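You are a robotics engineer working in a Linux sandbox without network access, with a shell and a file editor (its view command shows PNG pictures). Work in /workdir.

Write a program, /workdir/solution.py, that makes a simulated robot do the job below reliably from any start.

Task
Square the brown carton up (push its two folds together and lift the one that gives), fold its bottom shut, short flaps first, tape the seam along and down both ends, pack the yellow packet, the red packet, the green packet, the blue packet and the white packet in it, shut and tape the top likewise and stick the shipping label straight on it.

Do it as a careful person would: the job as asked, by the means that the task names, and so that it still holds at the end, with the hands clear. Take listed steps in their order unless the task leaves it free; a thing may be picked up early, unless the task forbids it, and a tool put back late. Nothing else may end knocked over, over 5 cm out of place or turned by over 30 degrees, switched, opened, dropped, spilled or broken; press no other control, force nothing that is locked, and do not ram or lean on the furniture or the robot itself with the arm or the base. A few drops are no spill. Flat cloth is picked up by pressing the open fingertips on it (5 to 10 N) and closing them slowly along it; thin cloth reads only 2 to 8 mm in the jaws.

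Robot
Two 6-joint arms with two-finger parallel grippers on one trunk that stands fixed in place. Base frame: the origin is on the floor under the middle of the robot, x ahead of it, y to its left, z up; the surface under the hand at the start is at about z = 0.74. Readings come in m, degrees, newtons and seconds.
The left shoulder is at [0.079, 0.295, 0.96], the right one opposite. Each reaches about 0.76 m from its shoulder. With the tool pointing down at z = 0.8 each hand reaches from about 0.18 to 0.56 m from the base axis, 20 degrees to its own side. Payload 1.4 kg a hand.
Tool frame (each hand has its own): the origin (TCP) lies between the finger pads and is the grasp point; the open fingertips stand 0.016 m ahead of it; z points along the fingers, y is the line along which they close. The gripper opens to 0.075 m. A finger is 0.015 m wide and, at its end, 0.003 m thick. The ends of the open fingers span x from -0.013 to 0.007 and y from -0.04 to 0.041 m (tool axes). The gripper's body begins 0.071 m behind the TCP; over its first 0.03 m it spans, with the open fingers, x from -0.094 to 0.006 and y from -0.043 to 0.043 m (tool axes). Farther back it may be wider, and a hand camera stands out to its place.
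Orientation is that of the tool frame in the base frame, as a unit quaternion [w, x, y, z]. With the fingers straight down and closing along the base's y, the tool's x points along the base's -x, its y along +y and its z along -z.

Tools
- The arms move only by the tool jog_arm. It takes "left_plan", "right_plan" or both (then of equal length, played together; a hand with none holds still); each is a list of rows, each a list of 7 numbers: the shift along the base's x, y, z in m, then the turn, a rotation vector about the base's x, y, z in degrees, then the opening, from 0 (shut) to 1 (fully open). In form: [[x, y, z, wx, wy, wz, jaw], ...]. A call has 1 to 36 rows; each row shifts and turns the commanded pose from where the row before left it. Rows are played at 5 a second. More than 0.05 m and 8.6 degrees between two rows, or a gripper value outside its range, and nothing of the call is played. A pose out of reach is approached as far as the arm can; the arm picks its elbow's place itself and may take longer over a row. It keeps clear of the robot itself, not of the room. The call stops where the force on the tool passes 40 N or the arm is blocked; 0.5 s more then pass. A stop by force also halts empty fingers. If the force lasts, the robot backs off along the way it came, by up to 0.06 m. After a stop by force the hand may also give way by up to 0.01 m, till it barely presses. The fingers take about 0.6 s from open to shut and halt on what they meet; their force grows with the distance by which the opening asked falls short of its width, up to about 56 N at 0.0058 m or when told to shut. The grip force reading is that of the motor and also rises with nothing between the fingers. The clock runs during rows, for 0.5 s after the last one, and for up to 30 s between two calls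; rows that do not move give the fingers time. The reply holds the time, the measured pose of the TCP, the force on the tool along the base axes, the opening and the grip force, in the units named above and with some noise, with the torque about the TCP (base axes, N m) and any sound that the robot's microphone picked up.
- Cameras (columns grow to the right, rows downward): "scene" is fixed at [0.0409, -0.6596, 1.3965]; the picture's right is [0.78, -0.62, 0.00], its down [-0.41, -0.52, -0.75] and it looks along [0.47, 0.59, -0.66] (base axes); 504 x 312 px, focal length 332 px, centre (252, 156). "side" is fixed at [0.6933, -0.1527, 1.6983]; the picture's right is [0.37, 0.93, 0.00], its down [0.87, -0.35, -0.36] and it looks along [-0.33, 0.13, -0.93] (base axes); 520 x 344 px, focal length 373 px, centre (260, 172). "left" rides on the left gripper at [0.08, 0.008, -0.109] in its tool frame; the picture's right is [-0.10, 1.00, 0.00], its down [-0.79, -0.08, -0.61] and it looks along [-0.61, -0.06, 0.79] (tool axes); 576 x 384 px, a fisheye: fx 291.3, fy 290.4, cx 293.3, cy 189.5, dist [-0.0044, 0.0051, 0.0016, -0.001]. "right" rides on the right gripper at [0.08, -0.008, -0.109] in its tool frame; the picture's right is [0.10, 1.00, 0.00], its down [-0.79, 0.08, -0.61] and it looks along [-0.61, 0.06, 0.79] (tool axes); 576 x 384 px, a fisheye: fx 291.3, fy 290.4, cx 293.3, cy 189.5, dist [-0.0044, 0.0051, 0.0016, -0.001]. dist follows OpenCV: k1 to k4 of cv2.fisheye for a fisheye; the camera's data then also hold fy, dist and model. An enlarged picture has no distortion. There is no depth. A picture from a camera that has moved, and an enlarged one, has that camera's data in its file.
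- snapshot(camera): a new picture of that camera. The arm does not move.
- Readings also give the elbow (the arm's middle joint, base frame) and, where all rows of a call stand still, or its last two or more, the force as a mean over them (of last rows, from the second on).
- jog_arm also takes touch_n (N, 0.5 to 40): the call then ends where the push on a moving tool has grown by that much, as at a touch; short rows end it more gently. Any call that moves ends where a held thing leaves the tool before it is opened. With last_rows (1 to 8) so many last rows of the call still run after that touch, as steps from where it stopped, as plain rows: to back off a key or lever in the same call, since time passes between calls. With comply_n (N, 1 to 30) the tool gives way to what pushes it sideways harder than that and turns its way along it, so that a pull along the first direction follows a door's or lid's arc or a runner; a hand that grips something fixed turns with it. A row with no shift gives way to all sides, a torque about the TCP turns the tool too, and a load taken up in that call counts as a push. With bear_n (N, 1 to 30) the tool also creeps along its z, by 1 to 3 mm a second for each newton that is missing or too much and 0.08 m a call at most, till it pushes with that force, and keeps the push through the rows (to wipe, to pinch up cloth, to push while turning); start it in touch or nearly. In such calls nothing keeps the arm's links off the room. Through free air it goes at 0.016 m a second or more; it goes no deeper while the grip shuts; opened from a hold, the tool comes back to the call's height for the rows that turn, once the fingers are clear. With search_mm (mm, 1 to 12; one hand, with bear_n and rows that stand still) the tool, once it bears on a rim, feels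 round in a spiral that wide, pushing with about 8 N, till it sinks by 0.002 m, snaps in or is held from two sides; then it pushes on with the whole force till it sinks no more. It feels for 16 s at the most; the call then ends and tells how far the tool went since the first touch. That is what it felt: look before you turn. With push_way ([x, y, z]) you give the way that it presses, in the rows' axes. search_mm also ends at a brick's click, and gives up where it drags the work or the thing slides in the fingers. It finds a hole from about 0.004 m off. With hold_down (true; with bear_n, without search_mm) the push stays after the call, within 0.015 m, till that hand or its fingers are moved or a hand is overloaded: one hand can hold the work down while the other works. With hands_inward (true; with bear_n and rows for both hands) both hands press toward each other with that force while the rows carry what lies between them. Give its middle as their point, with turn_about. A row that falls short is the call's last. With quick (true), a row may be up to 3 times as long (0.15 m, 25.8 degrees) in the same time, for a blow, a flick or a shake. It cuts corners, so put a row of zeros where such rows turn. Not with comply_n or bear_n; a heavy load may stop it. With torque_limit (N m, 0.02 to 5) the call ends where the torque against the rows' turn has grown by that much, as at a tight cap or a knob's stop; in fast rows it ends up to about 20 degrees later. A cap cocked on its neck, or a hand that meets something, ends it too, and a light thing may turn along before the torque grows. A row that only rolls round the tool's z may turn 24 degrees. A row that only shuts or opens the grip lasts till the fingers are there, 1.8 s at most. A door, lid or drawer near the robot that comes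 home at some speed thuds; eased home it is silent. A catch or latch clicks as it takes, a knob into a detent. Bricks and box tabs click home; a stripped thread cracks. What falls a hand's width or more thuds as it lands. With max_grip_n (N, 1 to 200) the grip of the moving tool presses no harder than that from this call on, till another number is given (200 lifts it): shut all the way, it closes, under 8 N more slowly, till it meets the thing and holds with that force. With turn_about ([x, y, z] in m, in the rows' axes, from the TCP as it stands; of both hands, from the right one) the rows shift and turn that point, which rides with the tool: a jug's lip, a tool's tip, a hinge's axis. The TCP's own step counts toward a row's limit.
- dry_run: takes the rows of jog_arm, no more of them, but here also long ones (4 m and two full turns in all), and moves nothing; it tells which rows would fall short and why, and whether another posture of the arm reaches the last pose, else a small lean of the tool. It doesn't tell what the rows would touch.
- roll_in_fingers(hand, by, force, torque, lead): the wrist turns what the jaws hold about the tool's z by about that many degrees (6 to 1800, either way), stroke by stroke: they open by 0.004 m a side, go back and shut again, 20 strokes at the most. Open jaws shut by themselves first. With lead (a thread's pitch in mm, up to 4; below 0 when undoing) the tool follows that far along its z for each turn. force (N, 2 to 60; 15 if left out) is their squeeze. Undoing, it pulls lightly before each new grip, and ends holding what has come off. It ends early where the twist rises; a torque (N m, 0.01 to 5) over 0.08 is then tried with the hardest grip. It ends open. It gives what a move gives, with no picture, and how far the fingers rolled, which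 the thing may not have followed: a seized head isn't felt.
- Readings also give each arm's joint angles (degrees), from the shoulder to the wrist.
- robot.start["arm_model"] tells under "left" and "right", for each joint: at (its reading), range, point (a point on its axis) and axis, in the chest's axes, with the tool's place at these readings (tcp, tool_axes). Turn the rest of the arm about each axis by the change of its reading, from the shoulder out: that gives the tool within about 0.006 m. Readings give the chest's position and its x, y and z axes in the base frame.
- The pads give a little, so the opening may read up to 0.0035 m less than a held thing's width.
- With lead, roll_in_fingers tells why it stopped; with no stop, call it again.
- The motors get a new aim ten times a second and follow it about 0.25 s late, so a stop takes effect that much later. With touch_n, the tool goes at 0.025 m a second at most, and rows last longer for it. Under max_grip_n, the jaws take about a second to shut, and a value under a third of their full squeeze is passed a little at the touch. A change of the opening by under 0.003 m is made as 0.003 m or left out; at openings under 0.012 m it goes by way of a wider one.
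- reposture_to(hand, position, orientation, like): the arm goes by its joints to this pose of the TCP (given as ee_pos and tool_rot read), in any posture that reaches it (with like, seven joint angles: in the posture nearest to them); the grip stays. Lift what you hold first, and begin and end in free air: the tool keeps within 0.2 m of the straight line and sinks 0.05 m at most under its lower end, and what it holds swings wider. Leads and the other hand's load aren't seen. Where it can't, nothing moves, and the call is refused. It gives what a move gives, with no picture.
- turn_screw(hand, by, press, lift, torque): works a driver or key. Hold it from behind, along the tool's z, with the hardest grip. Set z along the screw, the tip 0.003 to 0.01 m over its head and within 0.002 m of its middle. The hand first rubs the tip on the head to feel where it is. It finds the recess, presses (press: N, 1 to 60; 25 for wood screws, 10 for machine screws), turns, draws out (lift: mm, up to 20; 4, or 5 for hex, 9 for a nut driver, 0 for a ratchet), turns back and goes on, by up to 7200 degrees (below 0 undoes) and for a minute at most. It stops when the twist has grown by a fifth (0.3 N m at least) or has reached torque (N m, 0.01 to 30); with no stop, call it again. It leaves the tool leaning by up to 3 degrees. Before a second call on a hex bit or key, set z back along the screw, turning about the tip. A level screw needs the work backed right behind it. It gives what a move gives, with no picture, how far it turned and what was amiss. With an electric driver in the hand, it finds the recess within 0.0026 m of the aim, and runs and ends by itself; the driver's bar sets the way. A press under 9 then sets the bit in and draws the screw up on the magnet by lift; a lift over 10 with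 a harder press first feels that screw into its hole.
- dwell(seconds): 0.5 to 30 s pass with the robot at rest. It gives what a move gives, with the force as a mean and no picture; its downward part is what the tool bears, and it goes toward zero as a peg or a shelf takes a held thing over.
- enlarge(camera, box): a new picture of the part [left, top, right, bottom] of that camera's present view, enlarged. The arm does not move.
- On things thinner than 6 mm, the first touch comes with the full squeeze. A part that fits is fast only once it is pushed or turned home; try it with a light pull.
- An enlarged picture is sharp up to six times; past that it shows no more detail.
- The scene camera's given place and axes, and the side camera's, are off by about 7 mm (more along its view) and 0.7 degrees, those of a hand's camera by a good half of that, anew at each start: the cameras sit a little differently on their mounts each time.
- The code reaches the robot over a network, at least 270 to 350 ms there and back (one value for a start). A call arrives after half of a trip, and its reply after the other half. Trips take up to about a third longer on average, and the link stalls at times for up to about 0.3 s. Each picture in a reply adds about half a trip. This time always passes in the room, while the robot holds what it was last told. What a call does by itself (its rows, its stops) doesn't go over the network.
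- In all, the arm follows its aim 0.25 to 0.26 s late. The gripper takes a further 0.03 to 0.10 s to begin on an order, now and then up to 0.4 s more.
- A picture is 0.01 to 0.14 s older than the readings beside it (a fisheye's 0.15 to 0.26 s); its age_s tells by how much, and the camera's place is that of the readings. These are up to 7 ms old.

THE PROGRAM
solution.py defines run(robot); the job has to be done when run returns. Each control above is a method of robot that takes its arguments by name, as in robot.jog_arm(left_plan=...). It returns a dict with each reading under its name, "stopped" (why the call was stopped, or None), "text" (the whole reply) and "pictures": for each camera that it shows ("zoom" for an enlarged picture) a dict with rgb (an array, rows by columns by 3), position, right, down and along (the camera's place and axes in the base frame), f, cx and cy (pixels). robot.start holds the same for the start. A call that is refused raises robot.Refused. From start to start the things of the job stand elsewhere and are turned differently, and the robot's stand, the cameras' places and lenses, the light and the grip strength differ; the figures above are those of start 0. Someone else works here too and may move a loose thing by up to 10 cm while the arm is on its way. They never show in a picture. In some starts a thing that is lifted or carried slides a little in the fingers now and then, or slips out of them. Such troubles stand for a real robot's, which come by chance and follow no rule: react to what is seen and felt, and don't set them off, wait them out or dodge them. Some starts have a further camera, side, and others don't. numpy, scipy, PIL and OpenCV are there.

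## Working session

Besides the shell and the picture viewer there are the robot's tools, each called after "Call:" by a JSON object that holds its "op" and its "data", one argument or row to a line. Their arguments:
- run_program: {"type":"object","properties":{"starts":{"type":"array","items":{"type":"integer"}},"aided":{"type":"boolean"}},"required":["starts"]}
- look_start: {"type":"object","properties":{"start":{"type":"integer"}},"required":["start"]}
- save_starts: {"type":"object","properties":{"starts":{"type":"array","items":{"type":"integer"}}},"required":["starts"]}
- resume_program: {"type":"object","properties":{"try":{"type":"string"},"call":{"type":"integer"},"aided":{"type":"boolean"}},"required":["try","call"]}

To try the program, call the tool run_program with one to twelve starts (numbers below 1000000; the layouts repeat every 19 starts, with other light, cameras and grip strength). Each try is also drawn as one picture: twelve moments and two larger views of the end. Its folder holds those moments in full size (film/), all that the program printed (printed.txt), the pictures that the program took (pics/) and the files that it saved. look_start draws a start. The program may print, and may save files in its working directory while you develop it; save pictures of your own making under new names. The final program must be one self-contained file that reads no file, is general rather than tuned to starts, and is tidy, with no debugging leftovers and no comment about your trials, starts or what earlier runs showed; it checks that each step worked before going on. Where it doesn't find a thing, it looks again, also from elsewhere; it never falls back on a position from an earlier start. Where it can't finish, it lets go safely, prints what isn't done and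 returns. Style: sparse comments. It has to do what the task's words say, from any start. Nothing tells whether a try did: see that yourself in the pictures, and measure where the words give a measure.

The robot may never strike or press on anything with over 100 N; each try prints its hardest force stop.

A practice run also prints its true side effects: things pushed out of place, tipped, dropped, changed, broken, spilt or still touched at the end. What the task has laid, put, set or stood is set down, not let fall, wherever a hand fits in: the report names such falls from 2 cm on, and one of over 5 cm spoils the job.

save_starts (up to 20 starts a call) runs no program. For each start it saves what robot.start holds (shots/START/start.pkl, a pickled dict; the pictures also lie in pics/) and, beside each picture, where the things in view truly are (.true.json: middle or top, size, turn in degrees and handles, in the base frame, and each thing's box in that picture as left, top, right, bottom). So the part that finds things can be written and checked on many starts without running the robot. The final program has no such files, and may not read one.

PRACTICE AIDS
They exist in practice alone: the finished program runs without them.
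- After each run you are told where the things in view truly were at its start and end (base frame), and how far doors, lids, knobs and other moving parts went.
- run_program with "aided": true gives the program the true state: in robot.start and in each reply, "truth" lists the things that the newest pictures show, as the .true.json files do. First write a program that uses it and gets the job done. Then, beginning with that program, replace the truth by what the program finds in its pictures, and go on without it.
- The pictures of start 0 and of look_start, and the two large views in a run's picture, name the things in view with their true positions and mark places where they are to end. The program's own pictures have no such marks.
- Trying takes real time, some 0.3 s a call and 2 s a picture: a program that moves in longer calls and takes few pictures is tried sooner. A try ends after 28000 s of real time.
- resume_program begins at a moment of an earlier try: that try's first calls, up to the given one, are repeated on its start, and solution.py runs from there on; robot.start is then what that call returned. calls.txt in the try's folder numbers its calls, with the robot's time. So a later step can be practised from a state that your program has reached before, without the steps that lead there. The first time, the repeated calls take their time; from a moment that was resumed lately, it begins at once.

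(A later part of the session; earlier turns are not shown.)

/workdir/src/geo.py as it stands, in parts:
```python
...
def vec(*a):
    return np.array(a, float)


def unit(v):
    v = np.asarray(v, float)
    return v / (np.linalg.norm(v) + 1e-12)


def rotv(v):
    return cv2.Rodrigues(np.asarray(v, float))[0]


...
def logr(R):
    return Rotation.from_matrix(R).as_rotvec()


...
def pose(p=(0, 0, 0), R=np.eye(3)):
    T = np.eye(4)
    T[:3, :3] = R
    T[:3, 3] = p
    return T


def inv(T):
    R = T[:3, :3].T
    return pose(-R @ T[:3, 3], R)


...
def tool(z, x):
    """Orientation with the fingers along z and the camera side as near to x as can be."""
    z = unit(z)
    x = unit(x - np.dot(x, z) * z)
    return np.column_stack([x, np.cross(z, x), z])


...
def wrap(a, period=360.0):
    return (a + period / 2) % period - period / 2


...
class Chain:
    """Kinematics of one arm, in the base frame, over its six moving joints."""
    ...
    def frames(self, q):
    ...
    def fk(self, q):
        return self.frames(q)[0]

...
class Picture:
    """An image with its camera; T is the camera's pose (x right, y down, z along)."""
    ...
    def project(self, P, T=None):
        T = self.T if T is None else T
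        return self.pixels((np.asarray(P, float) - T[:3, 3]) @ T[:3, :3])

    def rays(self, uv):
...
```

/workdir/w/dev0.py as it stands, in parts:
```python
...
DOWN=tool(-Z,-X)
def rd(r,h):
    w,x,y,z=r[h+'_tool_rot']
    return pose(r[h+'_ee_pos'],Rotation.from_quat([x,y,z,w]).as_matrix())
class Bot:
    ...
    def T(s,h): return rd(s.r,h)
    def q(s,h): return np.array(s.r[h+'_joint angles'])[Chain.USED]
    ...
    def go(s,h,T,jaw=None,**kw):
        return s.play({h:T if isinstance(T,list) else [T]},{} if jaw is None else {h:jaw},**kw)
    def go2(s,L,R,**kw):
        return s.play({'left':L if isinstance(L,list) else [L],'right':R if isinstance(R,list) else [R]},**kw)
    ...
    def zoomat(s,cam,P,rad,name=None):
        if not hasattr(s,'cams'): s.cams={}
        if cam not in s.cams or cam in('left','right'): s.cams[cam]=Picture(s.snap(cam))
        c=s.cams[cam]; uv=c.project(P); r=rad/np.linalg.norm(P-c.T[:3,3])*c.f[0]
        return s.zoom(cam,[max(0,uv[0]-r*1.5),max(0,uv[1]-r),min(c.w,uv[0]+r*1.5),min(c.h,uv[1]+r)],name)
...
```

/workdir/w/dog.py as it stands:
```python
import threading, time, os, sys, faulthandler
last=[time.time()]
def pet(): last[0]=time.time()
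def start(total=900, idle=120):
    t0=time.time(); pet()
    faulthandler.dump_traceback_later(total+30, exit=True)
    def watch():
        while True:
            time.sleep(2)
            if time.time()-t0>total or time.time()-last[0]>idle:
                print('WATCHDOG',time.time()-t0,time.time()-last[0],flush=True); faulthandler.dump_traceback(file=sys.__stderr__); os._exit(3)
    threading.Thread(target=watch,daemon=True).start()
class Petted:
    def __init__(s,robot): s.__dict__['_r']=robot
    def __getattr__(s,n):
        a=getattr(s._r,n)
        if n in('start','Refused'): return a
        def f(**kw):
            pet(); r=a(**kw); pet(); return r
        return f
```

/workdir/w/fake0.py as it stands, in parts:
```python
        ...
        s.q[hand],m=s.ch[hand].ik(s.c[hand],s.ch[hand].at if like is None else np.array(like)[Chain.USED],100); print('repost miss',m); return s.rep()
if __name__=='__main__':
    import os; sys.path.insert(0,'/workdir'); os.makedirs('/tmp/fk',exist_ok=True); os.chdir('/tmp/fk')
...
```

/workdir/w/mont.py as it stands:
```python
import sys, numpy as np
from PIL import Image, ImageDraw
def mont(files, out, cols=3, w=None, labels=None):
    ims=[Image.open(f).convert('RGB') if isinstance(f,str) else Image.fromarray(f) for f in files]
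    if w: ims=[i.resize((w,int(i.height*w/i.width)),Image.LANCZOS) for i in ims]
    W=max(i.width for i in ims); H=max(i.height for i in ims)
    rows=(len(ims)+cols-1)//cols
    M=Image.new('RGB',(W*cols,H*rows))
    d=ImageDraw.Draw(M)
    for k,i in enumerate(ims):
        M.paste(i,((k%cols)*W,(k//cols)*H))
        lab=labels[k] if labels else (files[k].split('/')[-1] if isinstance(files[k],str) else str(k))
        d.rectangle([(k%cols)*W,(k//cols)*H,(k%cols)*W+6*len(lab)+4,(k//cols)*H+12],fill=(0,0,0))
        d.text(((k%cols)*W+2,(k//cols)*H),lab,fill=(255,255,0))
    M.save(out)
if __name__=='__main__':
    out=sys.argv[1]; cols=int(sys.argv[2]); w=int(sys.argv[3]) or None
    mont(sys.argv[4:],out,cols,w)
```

Call:
{"op": "run_program", "data": {
  "starts": [0,1,8,17],
  "aided": true
}}

```text
start 0: the program ran to its end; ended at 128 s after 87 calls; force stops 0; side effects: none; picture: runs/005_start0/film.png
truly, at the start (base frame, m): brown carton middle [0.377, -0.099, 0.742], turned -89.0 degrees; yellow packet middle [0.328, 0.108, 0.757], turned 93.0 degrees; brown carton inside top [0.332, -0.1, 0.828], turned -89.0 degrees; red packet middle [0.227, 0.166, 0.757], turned 83.0 degrees; green packet middle [0.424, 0.13, 0.757], turned -78.0 degrees; blue packet middle [0.408, 0.246, 0.757], turned 23.0 degrees; white packet middle [0.558, 0.033, 0.757], turned -92.0 degrees; shipping label middle [0.582, 0.194, 0.815], turned -97.0 degrees; brown carton left bottom flap middle [0.286, -0.066, 0.749], turned to 0.0 degrees (shut 90.0, open 0.0); brown carton front bottom flap middle [0.283, -0.101, 0.742], turned to 0.0 degrees (shut 90.0, open 0.0); brown carton left wall middle [0.376, -0.064, 0.749], turned to 2.0 degrees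 (shut 90.0, open 0.0); brown carton back bottom flap middle [0.286, -0.271, 0.752], turned to 0.0 degrees (shut 90.0, open 0.0); brown carton left top flap middle [0.466, -0.062, 0.749], turned to 0.0 degrees (shut 90.0, open 0.0); label feeder middle [0.608, 0.191, 0.777], turned -97.0 degrees; brown carton front top flap middle [0.471, -0.097, 0.742], turned to 0.0 degrees (shut 90.0, open 0.0); brown carton back wall middle [0.38, -0.269, 0.752], turned to 178.0 degrees (shut 90.0, open 0.0)
truly, at the end (base frame, m): brown carton middle [0.377, -0.099, 0.742], turned -89.0 degrees; yellow packet middle [0.328, 0.108, 0.757], turned 93.0 degrees; brown carton inside top [0.332, -0.1, 0.828], turned -89.0 degrees; red packet middle [0.227, 0.166, 0.757], turned 83.0 degrees; green packet middle [0.424, 0.13, 0.757], turned -78.0 degrees; blue packet middle [0.408, 0.246, 0.757], turned 23.0 degrees; white packet middle [0.558, 0.033, 0.757], turned -92.0 degrees; shipping label middle [0.582, 0.194, 0.815], turned -97.0 degrees; red tape gun middle [0.34, -0.472, 0.769], turned 5.0 degrees; brown carton right bottom flap middle [0.291, -0.306, 0.745], turned to -0.0 degrees (shut 90.0, open 0.0); brown carton back bottom flap middle [0.286, -0.271, 0.752], turned to 0.0 degrees (shut 90.0, open 0.0); brown carton back wall middle [0.38, -0.269, 0.752], turned to 178.0 degrees (shut 90.0, open 0.0); brown carton back top flap middle [0.474, -0.267, 0.752], turned to 0.0 degrees (shut 90.0, open 0.0); black pommel middle [0.443, 0.498, 0.754], turned 180.0 degrees; label feeder middle [0.608, 0.191, 0.777], turned -97.0 degrees; black pommel middle [0.523, 0.498, 0.754], turned 180.0 degrees
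truly, parts that move: brown carton left bottom flap turns from 90 (shut) to 0 (open) degrees: 0 at the start, 0 to 0 on the way, 0 at the end; brown carton front bottom flap turns from 90 (shut) to 0 (open) degrees: 0 at the start, 0 to 0 on the way, 0 at the end; brown carton left wall turns from 90 (shut) to 0 (open) degrees: 2 at the start, 2 to 2 on the way, 2 at the end; brown carton back bottom flap turns from 90 (shut) to 0 (open) degrees: 0 at the start, 0 to 0 on the way, 0 at the end; brown carton left top flap turns from 90 (shut) to 0 (open) degrees: 0 at the start, 0 to 0 on the way, 0 at the end; brown carton front top flap turns from 90 (shut) to 0 (open) degrees: 0 at the start, 0 to 0 on the way, 0 at the end; brown carton back wall turns from 90 (shut) to 0 (open) degrees: 178 at the start, 178 to 178 on the way, 178 at the end; brown carton back top flap turns from 90 (shut) to 0 (open) degrees: 0 at the start, 0 to 0 on the way, 0 at the end
t3 l p[0.28  0.452 0.999] e[ 0.  2. -1.] er1.4 F[-5.3 -3.2 -3.7] o0.0750 g0 q[-30   7  93  80  91 -29]
t3 r p[ 0.278 -0.449  1.   ] e[-2.  1. -0.] er1.2 F[-4.   3.  -2.9] o0.0750 g0 q[-30   7  93  80  90 -29]
t68 r p[ 0.282 -0.452  0.996] e[ 2. -2. -4.] er1.7 F[-4.9  2.1 -3.1] o0.0750 g0 q[-29   7  94  78  91 -30]
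20 433
   >> ['left hand out of reach, approached as far as the arm can: row 5 (row 5: joint 4 at its end (1 is at the shoulder); short by 0.011 m and 3.0 degrees)']
t127 l p[0.282 0.268 1.009] e[0. 0. 0.] er0.0 F[-4.1 -3.3 -2.8] o0.0750 g0 q[-20   7 105  87  55  20]
20 172

start 1: the program ran to its end; ended at 124 s after 87 calls; force stops 0; side effects: none; picture: runs/005_start1/film.png
truly, at the start (base frame, m): brown carton middle [0.355, -0.03, 0.742], turned -90.0 degrees; yellow packet middle [0.341, 0.302, 0.757], turned -126.0 degrees; brown carton inside top [0.31, -0.03, 0.828], turned -90.0 degrees; red packet middle [0.24, 0.337, 0.757], turned -79.0 degrees; green packet middle [0.291, 0.174, 0.757], turned 50.0 degrees; blue packet middle [0.453, 0.346, 0.757], turned 87.0 degrees; white packet middle [0.54, 0.055, 0.757], turned -88.0 degrees; shipping label middle [0.55, 0.215, 0.815], turned -90.0 degrees; brown carton left bottom flap middle [0.265, 0.005, 0.749], turned to 0.0 degrees (shut 90.0, open 0.0); brown carton front bottom flap middle [0.261, -0.03, 0.742], turned to 0.0 degrees (shut 90.0, open 0.0); brown carton left wall middle [0.355, 0.005, 0.749], turned to 2.0 degrees (shut 90.0, open 0.0); brown carton left top flap middle [0.445, 0.005, 0.749], turned to 0.0 degrees (shut 90.0, open 0.0); brown carton front top flap middle [0.449, -0.03, 0.742], turned to 0.0 degrees (shut 90.0, open 0.0); brown carton back bottom flap middle [0.261, -0.2, 0.752], turned to 0.0 degrees (shut 90.0, open 0.0); brown carton back wall middle [0.355, -0.2, 0.752], turned to 178.0 degrees (shut 90.0, open 0.0); brown carton right bottom flap middle [0.265, -0.235, 0.745], turned to -0.0 degrees (shut 90.0, open 0.0)
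truly, at the end (base frame, m): brown carton middle [0.355, -0.03, 0.742], turned -90.0 degrees; yellow packet middle [0.341, 0.302, 0.757], turned -126.0 degrees; brown carton inside top [0.31, -0.03, 0.828], turned -90.0 degrees; red packet middle [0.24, 0.337, 0.757], turned -79.0 degrees; green packet middle [0.291, 0.174, 0.757], turned 50.0 degrees; blue packet middle [0.453, 0.346, 0.757], turned 87.0 degrees; white packet middle [0.54, 0.055, 0.757], turned -88.0 degrees; shipping label middle [0.55, 0.215, 0.815], turned -90.0 degrees; red tape gun middle [0.368, -0.417, 0.769], turned 4.0 degrees; label feeder middle [0.576, 0.215, 0.777], turned -90.0 degrees; black pommel middle [0.443, 0.548, 0.754], turned 180.0 degrees; brown carton left wall middle [0.355, 0.005, 0.749], turned to 2.0 degrees (shut 90.0, open 0.0); brown carton right bottom flap middle [0.265, -0.235, 0.745], turned to -0.0 degrees (shut 90.0, open 0.0); brown carton right wall middle [0.355, -0.235, 0.745], turned to 2.0 degrees (shut 90.0, open 0.0); brown carton left bottom flap middle [0.265, 0.005, 0.749], turned to 0.0 degrees (shut 90.0, open 0.0); brown carton left top flap middle [0.445, 0.005, 0.749], turned to 0.0 degrees (shut 90.0, open 0.0)
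truly, parts that move: brown carton left bottom flap turns from 90 (shut) to 0 (open) degrees: 0 at the start, 0 to 0 on the way, 0 at the end; brown carton front bottom flap turns from 90 (shut) to 0 (open) degrees: 0 at the start, 0 to 0 on the way, 0 at the end; brown carton left wall turns from 90 (shut) to 0 (open) degrees: 2 at the start, 2 to 2 on the way, 2 at the end; brown carton left top flap turns from 90 (shut) to 0 (open) degrees: 0 at the start, 0 to 0 on the way, 0 at the end; brown carton front top flap turns from 90 (shut) to 0 (open) degrees: 0 at the start, 0 to 0 on the way, 0 at the end; brown carton back bottom flap turns from 90 (shut) to 0 (open) degrees: 0 at the start, 0 to 0 on the way, 0 at the end; brown carton back wall turns from 90 (shut) to 0 (open) degrees: 178 at the start, 178 to 178 on the way, 178 at the end; brown carton right bottom flap turns from 90 (shut) to 0 (open) degrees: -0 at the start, -0 to -0 on the way, -0 at the end
t4 l p[0.277 0.448 1.   ] e[-3. -2.  0.] er1.0 F[-5.1 -3.2 -1.8] o0.0750 g0 q[-29   6  93  80  90 -29]
t4 r p[ 0.282 -0.449  0.998] e[ 2.  1. -2.] er1.2 F[-4.1  3.5 -2.9] o0.0750 g0 q[-29   6  94  79  90 -28]
   >> ["right hand out of reach, approached as far as the arm can: row 5 (row 5: the arm would meet the robot's body; short by 0.015 m and 3.0 degrees)"]
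t65 r p[ 0.287 -0.446  1.006] e[7. 4. 6.] er5.2 F[-5.3  2.6 -3.2] o0.0750 g0 q[-26   7  91  80  94 -24]
20 1121
   >> ["left hand out of reach, approached as far as the arm can: row 5 (row 5: the arm would meet the robot's body; short by 0.006 m and 1.0 degrees)"]
   >> ['left hand out of reach, approached as far as the arm can: row 1 (row 1: joint 4 at its end (1 is at the shoulder); short by 0.003 m and 2.0 degrees)']
t124 l p[0.361 0.286 0.932] e[0. 0. 0.] er0.0 F[-3.1 -4.5  0.7] o0.0750 g0 q[-30  37 108  87  35  74]
20 160

start 8: the program ran to its end; ended at 113 s after 77 calls; force stops 0; side effects: none; picture: runs/005_start8/film.png
truly, at the start (base frame, m): brown carton middle [0.35, -0.063, 0.742], turned -88.0 degrees; yellow packet middle [0.24, 0.153, 0.757], turned 110.0 degrees; brown carton inside top [0.305, -0.064, 0.828], turned -88.0 degrees; red packet middle [0.259, 0.277, 0.757], turned 118.0 degrees; green packet middle [0.428, 0.183, 0.757], turned -59.0 degrees; blue packet middle [0.415, 0.299, 0.757], turned 162.0 degrees; white packet middle [0.58, 0.033, 0.757], turned -71.0 degrees; shipping label middle [0.604, 0.192, 0.815], turned -100.0 degrees; red tape gun middle [0.397, -0.432, 0.769], turned 0.0 degrees; brown carton right bottom flap middle [0.268, -0.271, 0.745], turned to -0.0 degrees (shut 90.0, open 0.0); brown carton back bottom flap middle [0.262, -0.236, 0.752], turned to 0.0 degrees (shut 90.0, open 0.0); brown carton back wall middle [0.356, -0.232, 0.752], turned to 178.0 degrees (shut 90.0, open 0.0); brown carton back top flap middle [0.45, -0.229, 0.752], turned to 0.0 degrees (shut 90.0, open 0.0); brown carton left wall middle [0.348, -0.028, 0.749], turned to 2.0 degrees (shut 90.0,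 open 0.0); brown carton left bottom flap middle [0.258, -0.031, 0.749], turned to 0.0 degrees (shut 90.0, open 0.0); brown carton left top flap middle [0.438, -0.024, 0.749], turned to 0.0 degrees (shut 90.0, open 0.0)
truly, at the end (base frame, m): yellow packet middle [0.24, 0.153, 0.757], turned 110.0 degrees; brown carton inside top [0.305, -0.064, 0.828], turned -88.0 degrees; red packet middle [0.259, 0.277, 0.757], turned 118.0 degrees; green packet middle [0.428, 0.183, 0.757], turned -59.0 degrees; blue packet middle [0.415, 0.299, 0.757], turned 162.0 degrees; white packet middle [0.58, 0.033, 0.757], turned -71.0 degrees; shipping label middle [0.604, 0.192, 0.815], turned -100.0 degrees; brown carton left bottom flap middle [0.258, -0.031, 0.749], turned to 0.0 degrees (shut 90.0, open 0.0); red tape gun middle [0.397, -0.432, 0.769], turned 0.0 degrees; brown carton front bottom flap middle [0.256, -0.066, 0.742], turned to 0.0 degrees (shut 90.0, open 0.0); brown carton left wall middle [0.348, -0.028, 0.749], turned to 2.0 degrees (shut 90.0, open 0.0); brown carton right bottom flap middle [0.268, -0.271, 0.745], turned to -0.0 degrees (shut 90.0, open 0.0); brown carton left top flap middle [0.438, -0.024, 0.749], turned to 0.0 degrees (shut 90.0, open 0.0); brown carton right wall middle [0.358, -0.268, 0.745], turned to 2.0 degrees (shut 90.0, open 0.0); brown carton back bottom flap middle [0.262, -0.236, 0.752], turned to 0.0 degrees (shut 90.0, open 0.0); brown carton front top flap middle [0.443, -0.059, 0.742], turned to 0.0 degrees (shut 90.0, open 0.0)
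truly, parts that move: brown carton right bottom flap turns from 90 (shut) to 0 (open) degrees: -0 at the start, -0 to -0 on the way, -0 at the end; brown carton back bottom flap turns from 90 (shut) to 0 (open) degrees: 0 at the start, 0 to 0 on the way, 0 at the end; brown carton back wall turns from 90 (shut) to 0 (open) degrees: 178 at the start, 178 to 178 on the way, 178 at the end; brown carton back top flap turns from 90 (shut) to 0 (open) degrees: 0 at the start, 0 to 0 on the way, 0 at the end; brown carton left wall turns from 90 (shut) to 0 (open) degrees: 2 at the start, 2 to 2 on the way, 2 at the end; brown carton left bottom flap turns from 90 (shut) to 0 (open) degrees: 0 at the start, 0 to 0 on the way, 0 at the end; brown carton left top flap turns from 90 (shut) to 0 (open) degrees: 0 at the start, 0 to 0 on the way, 0 at the end; brown carton front bottom flap turns from 90 (shut) to 0 (open) degrees: 0 at the start, 0 to 0 on the way, 0 at the end
t2 l p[0.281 0.449 1.   ] e[ 1. -1.  0.] er1.4 F[-4.8 -3.  -3.9] o0.0751 g0 q[-29   7  93  80  90 -28]
t2 r p[ 0.281 -0.451  1.   ] e[ 1. -1. -0.] er0.9 F[-3.6  3.7 -3.4] o0.0751 g0 q[-30   7  93  80  90 -29]
t67 r p[ 0.278 -0.444  0.999] e[-2.  6. -1.] er2.3 F[ 0.6  0.  -1.6] o0.0751 g0 q[-30   7  93  81  89 -28]
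20 219
   >> ['left hand out of reach, approached as far as the arm can: row 1 (row 1: joint 6 at its end (1 is at the shoulder); short by 0.015 m and 6.0 degrees)']
t113 l p[ 0.249 -0.013  1.025] e[0. 0. 0.] er0.0 F[-0.5 -5.7  1.8] o0.0751 g0 q[  73   -4  109   52  109 -114]
15 1499

start 17: the program ran to its end; ended at 127 s after 83 calls; force stops 0; side effects: none; picture: runs/005_start17/film.png
truly, at the start (base frame, m): brown carton middle [0.349, -0.051, 0.742], turned -87.0 degrees; yellow packet middle [0.306, 0.162, 0.757], turned 61.0 degrees; brown carton inside top [0.305, -0.053, 0.828], turned -87.0 degrees; red packet middle [0.373, 0.295, 0.757], turned -109.0 degrees; green packet middle [0.449, 0.156, 0.757], turned 49.0 degrees; blue packet middle [0.499, 0.285, 0.757], turned 161.0 degrees; white packet middle [0.55, 0.057, 0.757], turned -98.0 degrees; shipping label middle [0.622, 0.228, 0.815], turned -95.0 degrees; brown carton left bottom flap middle [0.258, -0.02, 0.749], turned to 0.0 degrees (shut 90.0, open 0.0); brown carton front bottom flap middle [0.256, -0.055, 0.742], turned to 0.0 degrees (shut 90.0, open 0.0); brown carton left wall middle [0.348, -0.016, 0.749], turned to 2.0 degrees (shut 90.0, open 0.0); brown carton left top flap middle [0.438, -0.012, 0.749], turned to 0.0 degrees (shut 90.0, open 0.0); brown carton front top flap middle [0.443, -0.047, 0.742], turned to 0.0 degrees (shut 90.0, open 0.0); brown carton back bottom flap middle [0.264, -0.225, 0.752], turned to 0.0 degrees (shut 90.0, open 0.0); brown carton back wall middle [0.357, -0.221, 0.752], turned to 178.0 degrees (shut 90.0, open 0.0); brown carton right bottom flap middle [0.269, -0.26, 0.745], turned to -0.0 degrees (shut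 90.0, open 0.0)
truly, at the end (base frame, m): yellow packet middle [0.306, 0.162, 0.757], turned 61.0 degrees; brown carton inside top [0.305, -0.053, 0.828], turned -87.0 degrees; red packet middle [0.373, 0.295, 0.757], turned -109.0 degrees; green packet middle [0.449, 0.156, 0.757], turned 49.0 degrees; blue packet middle [0.499, 0.285, 0.757], turned 161.0 degrees; white packet middle [0.55, 0.057, 0.757], turned -98.0 degrees; shipping label middle [0.622, 0.228, 0.815], turned -95.0 degrees; brown carton right bottom flap middle [0.269, -0.26, 0.745], turned to -0.0 degrees (shut 90.0, open 0.0); red tape gun middle [0.469, -0.416, 0.769], turned 6.0 degrees; brown carton right wall middle [0.359, -0.256, 0.745], turned to 2.0 degrees (shut 90.0, open 0.0); brown carton back bottom flap middle [0.264, -0.225, 0.752], turned to 0.0 degrees (shut 90.0, open 0.0); black pommel middle [0.493, 0.548, 0.754], turned 180.0 degrees; brown carton back wall middle [0.357, -0.221, 0.752], turned to 178.0 degrees (shut 90.0, open 0.0); brown carton right top flap middle [0.449, -0.252, 0.745], turned to -0.0 degrees (shut 90.0, open 0.0); guide bush middle [0.493, 0.61, 0.749], turned -90.0 degrees; brown carton back top flap middle [0.451, -0.216, 0.752], turned to 0.0 degrees (shut 90.0, open 0.0)
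truly, parts that move: brown carton left bottom flap turns from 90 (shut) to 0 (open) degrees: 0 at the start, 0 to 0 on the way, 0 at the end; brown carton front bottom flap turns from 90 (shut) to 0 (open) degrees: 0 at the start, 0 to 0 on the way, 0 at the end; brown carton left wall turns from 90 (shut) to 0 (open) degrees: 2 at the start, 2 to 2 on the way, 2 at the end; brown carton left top flap turns from 90 (shut) to 0 (open) degrees: 0 at the start, 0 to 0 on the way, 0 at the end; brown carton front top flap turns from 90 (shut) to 0 (open) degrees: 0 at the start, 0 to 0 on the way, 0 at the end; brown carton back bottom flap turns from 90 (shut) to 0 (open) degrees: 0 at the start, 0 to 0 on the way, 0 at the end; brown carton back wall turns from 90 (shut) to 0 (open) degrees: 178 at the start, 178 to 178 on the way, 178 at the end; brown carton right bottom flap turns from 90 (shut) to 0 (open) degrees: -0 at the start, -0 to -0 on the way, -0 at the end
t4 l p[0.28  0.449 1.   ] e[ 1. -1. -0.] er1.0 F[-4.6 -3.5 -3.2] o0.0751 g0 q[-29   7  93  80  90 -28]
t4 r p[ 0.281 -0.451  0.999] e[ 1. -1. -1.] er1.0 F[-4.7  3.  -2.7] o0.0751 g0 q[-30   7  93  80  90 -29]
t68 r p[ 0.281 -0.445  1.   ] e[ 1.  5. -0.] er2.0 F[ 5.3 -2.3  2.1] o0.0751 g0 q[-30   8  92  81  89 -28]
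20 205
t127 l p[0.281 0.453 0.999] e[ 1.  3. -1.] er1.3 F[-4.  -2.9 -2.1] o0.0751 g0 q[-30   7  93  80  91 -30]
18 1499
```

```bash
cd /workdir; ls runs; for r in runs/00[5-8]*; do stat -c '%y %n' $r/solution.py $r/cal.pkl; done
```

```text
002_start0
003_start0
004_start2
005_start0
005_start1
005_start17
005_start8
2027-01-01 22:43:14.021320409 +0000 runs/005_start0/solution.py
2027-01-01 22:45:54.381535508 +0000 runs/005_start0/cal.pkl
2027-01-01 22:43:13.327555413 +0000 runs/005_start1/solution.py
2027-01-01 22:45:52.373535423 +0000 runs/005_start1/cal.pkl
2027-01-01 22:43:14.022864110 +0000 runs/005_start17/solution.py
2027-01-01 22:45:54.057535494 +0000 runs/005_start17/cal.pkl
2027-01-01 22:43:11.474524677 +0000 runs/005_start8/solution.py
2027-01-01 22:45:30.877534516 +0000 runs/005_start8/cal.pkl
```

```bash
cd /workdir
python3 -c "
import sys,pickle; sys.path.insert(0,'w')
from mont import mont
d=pickle.load(open('runs/005_start0/cal.pkl','rb'))[0]
mont([x['p']['rgb'] for x in d[0:40:7]],'w/a.png',3,500)
"
```

```text
(no output)
```

View /workdir/w/a.png

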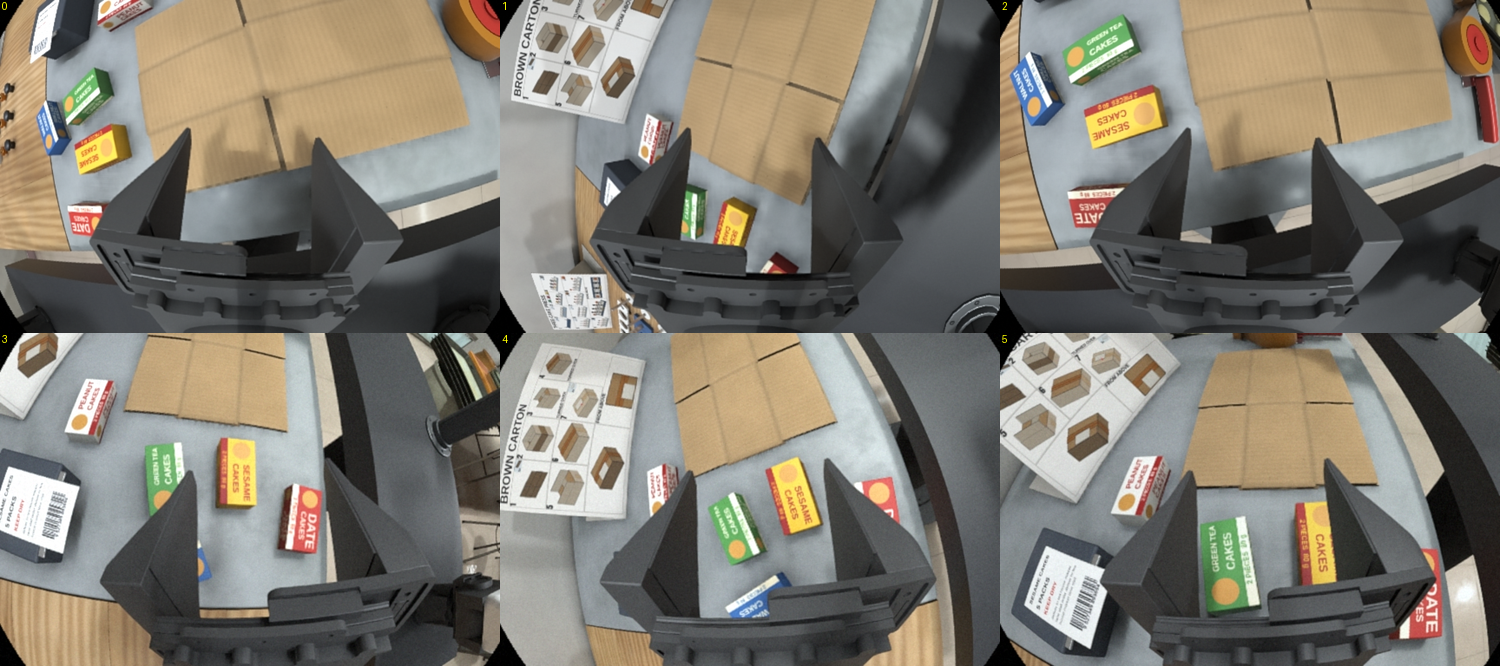

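```bash
cd /workdir; cat > w/ba.py <<'E'
from dev0 import *
import scipy.sparse as sp
def ortho(pic,box,res,z,T=None):
    xs=np.arange(box[0],box[1],res); ys=np.arange(box[2],box[3],res)
    P=np.stack([*np.meshgrid(xs,ys,indexing='ij'),np.full((len(xs),len(ys)),z)],-1)
    uv=pic.project(P,T).astype(np.float32)
    return cv2.remap(pic.rgb,uv[...,0],uv[...,1],cv2.INTER_CUBIC),uv,P
def run(path):
    data,T0,side,scene=pickle.load(open(path,'rb'))
    pics=[Picture(d['p']) for d in data]+[Picture(side),Picture(scene)]
    own={}
    for h in('left','right'):
        st=np.array([d['p']['rgb'].max(-1) for d in data if d['h']==h]); own[h]=cv2.dilate((np.percentile(st,85,axis=0)<105).astype(np.uint8),np.ones((9,9)))
    sift=cv2.SIFT_create(contrastThreshold=0.015); feats=[]
    for i,p in enumerate(pics):
        im,uv,P=ortho(p,(.1,.8,-.6,.45),.001,.765)
        ok=(uv[...,0]>8)&(uv[...,0]<p.w-8)&(uv[...,1]>8)&(uv[...,1]<p.h-8)
        if i<len(data): ok&=cv2.remap(own[data[i]['h']],uv[...,0],uv[...,1],0)==0
        k,d=sift.detectAndCompute(cv2.cvtColor(im,cv2.COLOR_RGB2GRAY),ok.astype(np.uint8))
        pt=np.array([x.pt for x in k]); W=np.c_[.1+pt[:,1]*.001,-.6+pt[:,0]*.001,np.full(len(pt),.765)]
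        feats.append((W,p.project(W),d,np.array([x.angle for x in k])))
    par={}
    def find(a):
        while par.setdefault(a,a)!=a: a=par[a]
        return a
    bf=cv2.BFMatcher()
    for i in range(len(pics)):
        for j in range(i):
            A,B=feats[i],feats[j]
            M=np.array([(m.queryIdx,m.trainIdx) for m,n in bf.knnMatch(A[2],B[2],2) if m.distance<.7*n.distance]).reshape(-1,2)
            M=M[(np.linalg.norm(A[0][M[:,0]]-B[0][M[:,1]],axis=1)<.08)&(np.abs(wrap(A[3][M[:,0]]-B[3][M[:,1]]))<25)]
            if len(M)<10: continue
            ra=pics[i].rays(A[1][M[:,0]])@pics[i].T[:3,:3]; rb=pics[j].rays(B[1][M[:,1]])@pics[j].T[:3,:3]
            E,inl=cv2.findEssentialMat(ra[:,:2]/ra[:,2:],rb[:,:2]/rb[:,2:],np.eye(3),cv2.RANSAC,.999,.004)
            if inl is None or inl.sum()<10: continue
            for a,b in M[inl.ravel()>0]: par[find((i,a))]=find((j,b))
    tr={}
    for a in list(par): tr.setdefault(find(a),[]).append(a)
    tr=[t for t in tr.values() if len(t)>=4 and len({a[0] for a in t})==len(t)]
    ci=np.array([a[0] for t in tr for a in t]); pi=np.array([n for n,t in enumerate(tr) for a in t]); uv=np.array([feats[a[0]][1][a[1]] for t in tr for a in t])
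    ray=np.zeros((len(ci),3))
    for i,p in enumerate(pics): ray[ci==i]=p.rays(uv[ci==i])@p.T[:3,:3]
    P0=np.array([np.mean([feats[a[0]][0][a[1]] for a in t],0) for t in tr]); n=len(pics)
    R=np.array([p.T[:3,:3] for p in pics]); t=np.array([p.T[:3,3] for p in pics]); R0=R.copy(); t0=t.copy(); P=P0.copy()
    skew=lambda v:np.cross(v[:,None,:],-np.eye(3)[None])
    for it in range(25):
        d=P[pi]-t[ci]; L=np.linalg.norm(d,axis=1); u=d/L[:,None]; w=np.einsum('nij,nj->ni',R[ci],ray)
        e=(u-w)*300; s=np.linalg.norm(e,axis=1); sig=max(.6,10*.7**it); wt=1/np.sqrt(1+(s/sig)**2)/.5
        Jp=(np.eye(3)-u[:,:,None]*u[:,None,:])/L[:,None,None]*300; Jr=skew(w)*300
        J=np.concatenate([-Jp,Jr,Jp],2)*wt[:,None,None]; cols=np.concatenate([ci[:,None]*6+np.arange(6),n*6+pi[:,None]*3+np.arange(3)],1)
        A=sp.csr_matrix((J.ravel(),(np.repeat(np.arange(len(ci)*3),9),np.repeat(cols,3,0).ravel())),shape=(len(ci)*3,n*6+len(P)*3))
        pw=np.r_[np.tile([1/.02]*3+[1/.1]*3,n),np.full(len(P)*3,1/.3)]; pe=np.r_[np.c_[t-t0,[logr(a@b.T) for a,b in zip(R,R0)]].ravel(),(P-P0).ravel()]
        dx=sp.linalg.spsolve((A.T@A+sp.diags(pw**2)).tocsc(),-(A.T@(e*wt[:,None]).ravel()+pw**2*pe))
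        c=dx[:n*6].reshape(n,6); t+=c[:,:3]; R=np.array([rotv(a)@b for a,b in zip(c[:,3:],R)]); P+=dx[n*6:].reshape(-1,3)
    cnt=np.bincount(ci[s<1.5],minlength=n)
    print(path,len(tr),'tracks med',np.median(s),'cnt',cnt)
    pickle.dump(([pose(a,b) for a,b in zip(t,R)],cnt,P),open(path.replace('cal','ba'),'wb'))
if __name__=='__main__':
    for p in sys.argv[1:]: run(p)
E
cd w; time timeout 550 python3 ba.py ../runs/005_start{0,1,8,17}/cal.pkl
```

```text
../runs/005_start0/cal.pkl 1013 tracks med 0.21681070022285442 cnt [212 191 148 135 186 208 162  86 229 217 301 235 154 276 256 147 235 198 189 214 208 238 138 189 158 169 181 157 197 216 200 178 184 144 185 204 136 188 142
 175 141 105]
../runs/005_start1/cal.pkl 824 tracks med 0.19786667615522543 cnt [142 134 119 126 162  74 117  91  96 126 152  22  85 108 191 165 107 161 136 159 125 139 173 109  96 112  89 220 172  95 122 125 199 208 153 229 168 126 228
 180 100  61]
../runs/005_start8/cal.pkl 734 tracks med 0.18052631127568877 cnt [ 73  25  42 132  94 104 120  29 105  20  53  84 139 152 139 165  23  94 130 122 163 144 159 101 227  76 175 202  93 232 218 243 189 266 238 119  94]
../runs/005_start17/cal.pkl 557 tracks med 0.20704440086880074 cnt [ 73  10  17  27  47  55  50  54  23  75  19  78  90  48  21  73  46  97  34  71 117 153  48  82  86  52 189  30 130 119 193  84  61 213 170 216  50 139  51
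  77]
real	1m6.660s
user	1m25.698s
sys	0m3.584s
```

```bash
cd /workdir/w; cat > em.py <<'E'
from dev0 import *
def load(n):
    data,T0,side,scene=pickle.load(open(f'../runs/005_start{n}/cal.pkl','rb')); Ts,cnt,P=pickle.load(open(f'../runs/005_start{n}/ba.pkl','rb'))
    st=pickle.load(open(f'../shots/{n}/start.pkl','rb')); ch={h:Chain(st['arm_model'][h],vec(0,0,.96)) for h in('left','right')}
    D=[]
    for d,T,c in zip(data,Ts,cnt):
        h=d['h']; Tr=rd(d['r'],h); C=inv(Tr)@Picture(d['p']).T
        if c>30: D.append(dict(h=h,q=np.array(d['r'][h+'_joint angles'])[Chain.USED],Tr=Tr,C=C,Tc=T,cmd=d['cmd']))
    return D,ch,Ts,(side,scene),T0
if __name__=='__main__':
  for n in (0,1,8,17):
    D,ch,Ts,cams,T0=load(n)
    if n==0:
        for d in D[::3]:
            Tt=d['Tc']@inv(d['C']); E=inv(d['Tr'])@Tt
            print(d['h'][0],d['q'].round(),'dp(base)',((Tt[:3,3]-d['Tr'][:3,3])*1000).round(1),'dr(tool)',np.degrees(logr(E[:3,:3])).round(1),'fk-read',((ch[d['h']].fk(d['q'])-d['Tr'])[:3,3]*1000).round(1))
        print(D[0]['C'],D[-1]['C'])
    def model(x,d,mode):
        k=0 if d['h']=='left' else 1; y=x[7+k*24:7+k*24+24]; c=ch[d['h']]
        F,pts,ax=c.frames(d['q']); dq=y[:6].copy()
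        if mode>=1:
            com=F[:3,3]-F[:3,2]*.1-F[:3,0]*.04
            tau=np.einsum('ij,ij->i',ax,np.cross(com-pts,-Z))
            dq+=y[12:18]*tau
            if mode>=2: dq+=y[18:24]*np.tanh(tau/.01)
        return c.fk(d['q']+dq)@inv(F)@d['Tr']@d['C']@pose(y[6:9]/1000,rotv(np.radians(y[9:12])))
    def res(x,mode):
        S=pose(x[:3]/1000,rotv(np.radians(x[3:6]))); out=[]
        for d in D:
            Tc=d['Tc'].copy(); Tc[:3,3]=vec(.4,0,.75)+(Tc[:3,3]-vec(.4,0,.75))*(1+x[6]/100); Tc=S@Tc
            M=model(x,d,mode); out+=[*((M-Tc)[:3,3]*1000),*(np.degrees(logr(M[:3,:3]@Tc[:3,:3].T))*4)]
        return np.r_[out,x*.02]
    for mode in (0,1,2):
        r=least_squares(res,np.zeros(55),args=(mode,),max_nfev=6); e=r.fun[:-55].reshape(-1,6)
        print(n,'mode',mode,'rms mm',e[:,:3].std(0).round(2),'deg',(e[:,3:].std(0)/4).round(2),'S',r.x[:7].round(1))
        if mode!=1:
          for k in(0,1): y=r.x[7+k*24:31+k*24]; print('    off',y[:6].round(1),'mount',y[6:12].round(1),*(['k',y[12:18].round(1),'bl',y[18:].round(1)] if mode else []))
E
timeout 500 python3 em.py
```

```text
r [ 67. -20. 155.  24. 122. -99.] dp(base) [ 0.4 -4.3  1. ] dr(tool) [-0.3 -0.8  2.1] fk-read [ 0.2  0.1 -0.1]
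r [  72.    5.  128.   54.  125. -105.] dp(base) [ 1.9 -3.6  2.9] dr(tool) [ 0.1 -0.7  2.5] fk-read [-0.1  0.3  0. ]
r [ 60. -16. 101.  75. 116. -91.] dp(base) [-2.5 -2.3  1.9] dr(tool) [-0.5 -0.8  1.9] fk-read [0.1 0.2 0.1]
r [  63.    6.   90.   78.  114. -112.] dp(base) [-1.8 -3.   2.2] dr(tool) [-0.  -0.8  2. ] fk-read [-0.1 -0.3 -0.2]
r [  64.  -56.  161.   33.  114. -101.] dp(base) [-0.3 -3.8  0.2] dr(tool) [ 0.2 -0.9  2.2] fk-read [0.  0.1 0.2]
r [ 43.  24.  97.  60. 110. -90.] dp(base) [-0.7 -1.   3.4] dr(tool) [-0.4 -0.7  2.3] fk-read [-0.  -0.  -0.3]
r [ 58.  40.  68.  70. 125. -96.] dp(base) [-2.5 -0.6  0.9] dr(tool) [-0.3 -0.7  1.8] fk-read [-0.2 -0.2 -0.2]
l [ -8.  22. 106.  78.  41.  87.] dp(base) [-1.5  5.7 -3.3] dr(tool) [0.5 0.4 0.5] fk-read [ 0.4 -0.2  0.2]
l [ 24. -18. 123.  45.  61. 113.] dp(base) [ 1.2  6.9 -5.5] dr(tool) [ 0.  -0.8  0.3] fk-read [ 0.1 -0.5  0.2]
l [ 5. 37. 84. 82. 36. 43.] dp(base) [ 2.8  4.  -2.3] dr(tool) [ 0.3 -0.5  0.3] fk-read [ 0.6 -0.   0.3]
l [  0. -14. 143.  26.  35.  99.] dp(base) [ 2.   4.6 -3.8] dr(tool) [ 0.4 -0.4  0. ] fk-read [ 0.1 -0.2  0.4]
l [-5. 36. 79. 83. 33. 79.] dp(base) [ 0.1  6.6 -4.2] dr(tool) [0.6 0.4 0.4] fk-read [0.1 0.1 0.1]
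l [ 20. -27. 133.  44.  52.  92.] dp(base) [ 3.5  4.4 -4.2] dr(tool) [-0.3 -0.6 -0.1] fk-read [ 0.1 -0.2 -0. ]
l [ -6. -12. 133.  54.  33.  74.] dp(base) [ 2.8  4.7 -2.8] dr(tool) [ 0.5 -0.3  0. ] fk-read [ 0.1 -0.3  0. ]
[[ 0.0978 -0.788  -0.6078  0.0806]
 [ 0.9952  0.0765  0.0609 -0.0081]
 [-0.0015 -0.6109  0.7917 -0.1098]
 [ 0.      0.      0.      1.    ]] [[-0.0999 -0.7901 -0.6048  0.0814]
 [ 0.995  -0.0795 -0.0605  0.0084]
 [-0.0003 -0.6078  0.7941 -0.1088]
 [ 0.      0.      0.      1.    ]]
0 mode 0 rms mm [0.74 0.73 0.6 ] deg [0.17 0.19 0.13] S [-8.8  2.1  0.8  0.   0.4 -0.8 -0.4]
    off [-0.2  0.3 -0.3  0.9  0.1 -0.2] mount [ 0.   1.7  6.5  0.1 -0.5  0.9]
    off [-0.6  0.2 -0.   0.4 -1.2  2.8] mount [ 1.4  2.3 -2.3  0.1  0.2 -0.1]
0 mode 1 rms mm [0.65 0.54 0.4 ] deg [0.16 0.11 0.12] S [-15.1   1.9   0.4   0.1   0.7  -1.   -0.1]
0 mode 2 rms mm [0.64 0.56 0.4 ] deg [0.14 0.11 0.12] S [-15.1   2.    0.5   0.1   0.7  -1.   -0.1]
    off [ 0.1  0.1 -0.3  0.8 -2.9  4.4] mount [ 8.9  2.2  5.5  0.2 -3.3  4.3] k [ 0.   0.8  1.3  2.  -3.3 -0. ] bl [-0.   0.1 -0.3  0.1  3.3 -0.1]
    off [-0.7 -0.4  0.7  0.4 -1.4  2.5] mount [ 1.5  2.5 -3.7  0.3 -0.2  0.2] k [-0.   2.3 -2.9  4.6  6.9  0.2] bl [ 0.  -0.4  0.7  0.2  0.  -0. ]
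1 mode 0 rms mm [0.66 0.67 0.55] deg [0.11 0.18 0.13] S [-10.7 -14.9  -1.6  -0.7   0.4   0.6  -2.5]
    off [ 1.   0.2  1.1 -2.   0.2 -2.8] mount [ 2.   5.1  3.1 -0.3  0.1 -0.3]
    off [-1.9  1.   0.2  1.7 -1.8 -4.8] mount [-2.1  2.6 12.4 -0.1  0.6 -0.2]
1 mode 1 rms mm [0.59 0.61 0.55] deg [0.09 0.1  0.12] S [-11.2 -12.5  -2.5  -0.6   0.5   0.7  -2.4]
1 mode 2 rms mm [0.57 0.59 0.54] deg [0.08 0.09 0.12] S [-11.8 -13.2  -2.1  -0.6   0.5   0.7  -2.4]
    off [ 1.1 -0.1  1.3 -1.9 -0.2 -2.5] mount [ 1.8  5.   2.4 -0.3 -0.1 -0.3] k [-0.   1.5  0.1  1.9  1.6 -0. ] bl [ 0.  -0.1 -0.1  0.2  0.5 -0.5]
    off [-1.8  0.2 -0.3  1.6 -1.1 -4.6] mount [-2.   1.9 12.3  0.1  0.6 -0.3] k [ 0.   1.5  3.8  0.6  0.2 -0. ] bl [-0.   0.2 -0.3  0.1  0.9 -0.4]
8 mode 0 rms mm [0.86 0.76 0.85] deg [0.11 0.18 0.11] S [ 2.1 21.  -5.3  1.1 -0.3  1.6 -0.4]
    off [-2.3  0.5  0.3  4.   0.  -3.9] mount [ 2.4  6.7  4.3 -0.4  0.6 -1.3]
    off [ 2.4  0.7  0.3 -2.3 -0.4 -1.1] mount [-0.1  1.5  5.  -0.8  0.5 -0.9]
8 mode 1 rms mm [0.89 0.74 0.73] deg [0.12 0.13 0.12] S [ 2.9 19.5 -6.4  1.1 -0.3  1.6 -0.6]
8 mode 2 rms mm [0.91 0.7  0.69] deg [0.11 0.12 0.13] S [ 2.9 19.8 -5.9  1.1 -0.3  1.5 -0.7]
    off [-2.3  0.6 -0.5  3.8 -0.3 -3.8] mount [ 2.3  6.7  4.6 -0.1  0.4 -1.1] k [-0.  -1.1  3.8 -0.7 -0.1  0. ] bl [-0.   0.6 -0.5  0.  -0.1  0. ]
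    off [ 2.2  0.1  0.1 -2.3 -0.1 -1.1] mount [-0.1  1.2  5.5 -0.6  0.5 -0.8] k [-0.   1.8  0.7  0.8 -0.7 -0. ] bl [ 0.   0.1  0.1  0.2 -0.1 -0.8]
17 mode 0 rms mm [0.92 0.65 0.74] deg [0.16 0.16 0.18] S [-22.3  -2.1  -2.   -0.1   1.1  -1.3   2.9]
    off [ 2.7 -0.  -0.1 -0.7  1.8  2.1] mount [-1.1  1.  -2.3  0.1 -0.   0.9]
    off [-2.5 -0.2  0.1  5.1  0.5  2.3] mount [0.4 2.2 2.2 0.1 0.2 0.3]
17 mode 1 rms mm [0.86 0.62 0.68] deg [0.15 0.11 0.19] S [-21.2  -1.6  -3.2  -0.1   1.1  -1.3   3.4]
17 mode 2 rms mm [0.84 0.64 0.65] deg [0.15 0.1  0.16] S [-21.5  -1.2  -2.3  -0.1   1.1  -1.2   3.3]
    off [ 2.8 -0.7  0.6 -0.7  1.1  2. ] mount [-1.   0.4 -3.3  0.2  0.3  0.6] k [-0.   2.5 -3.2  3.   0.3 -0. ] bl [ 0.  -0.7  0.6  0.2 -0.7 -1.3]
    off [-2.4 -0.1 -0.   5.1  0.3  2.3] mount [0.6 2.4 0.3 0.2 0.2 0.4] k [ 0.  -0.2  0.9  0.7 -0.5 -0. ] bl [-0.  -0.1 -0.   0.1  0.3 -1. ]
```

```bash
cd /workdir
cat > solution.py <<'E'
import sys; sys.path.insert(0,'/workdir/w')
from dev0 import *
def run(robot):
    b=Bot(robot,300); out=[]
    b.go2(pose([.28,.45,1.0],DOWN),pose([.33,-.3,.98],DOWN))
    cam=Picture(robot.start['pictures']['side']).T[:3,3]
    p=vec(.5,-.15,1.0); v=unit(cam-p); z=unit(np.cross(v,np.cross(vec(1,.5,0),v)))
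    for name,x in (('x',v),('y',np.cross(v,z))):
        for jaw in (1,0):
            T=pose(p,tool(z,x)); b.go('right',T,jaw=jaw,hold=5)
            out.append((b.zoomat('side',p-z*.09,.13),b.T('right'),b.q('right')))
            out.append((b.zoomat('side',p-z*.03,.06),b.T('right'),b.q('right')))
    pickle.dump(out,open('g.pkl','wb'))
E
cd w; timeout 100 python3 fake0.py 0 | grep -v ">> \[''\]"
```

```text
t3 l p[0.28 0.45 1.  ] e[-0.  0. -0.] er0.1 F[0 0 0] o0.0750 g0 q[-30   7  93  80  90 -30]
t3 r p[ 0.33 -0.3   0.98] e[ 0.  0. -0.] er0.1 F[0 0 0] o0.0750 g0 q[ 0  9 95 76 90  0]
   >> ['right hand out of reach: row 18 miss 0.042 q [ -6.   7. 134. -11.  39. 118.]']
t6 r p[ 0.45  -0.184  0.991] e[0. 0. 0.] er0.0 F[0 0 0] o0.0750 g0 q[ -6   7 134 -11  39 118]
   >> ['right hand out of reach: row 1 miss 0.038 q [ -4.   7. 138. -21.  41. 118.]']
t6 r p[ 0.45  -0.177  0.988] e[0. 0. 0.] er0.0 F[0 0 0] o0.0000 g0 q[ -4   7 138 -21  41 118]
t10 r p[ 0.5  -0.15  1.  ] e[-0.  0.  0.] er0.0 F[0 0 0] o0.0750 g0 q[  6   9 137 -41  68  92]
t12 r p[ 0.5  -0.15  1.  ] e[-0.  0.  0.] er0.0 F[0 0 0] o0.0000 g0 q[  6   9 137 -41  68  92]
```

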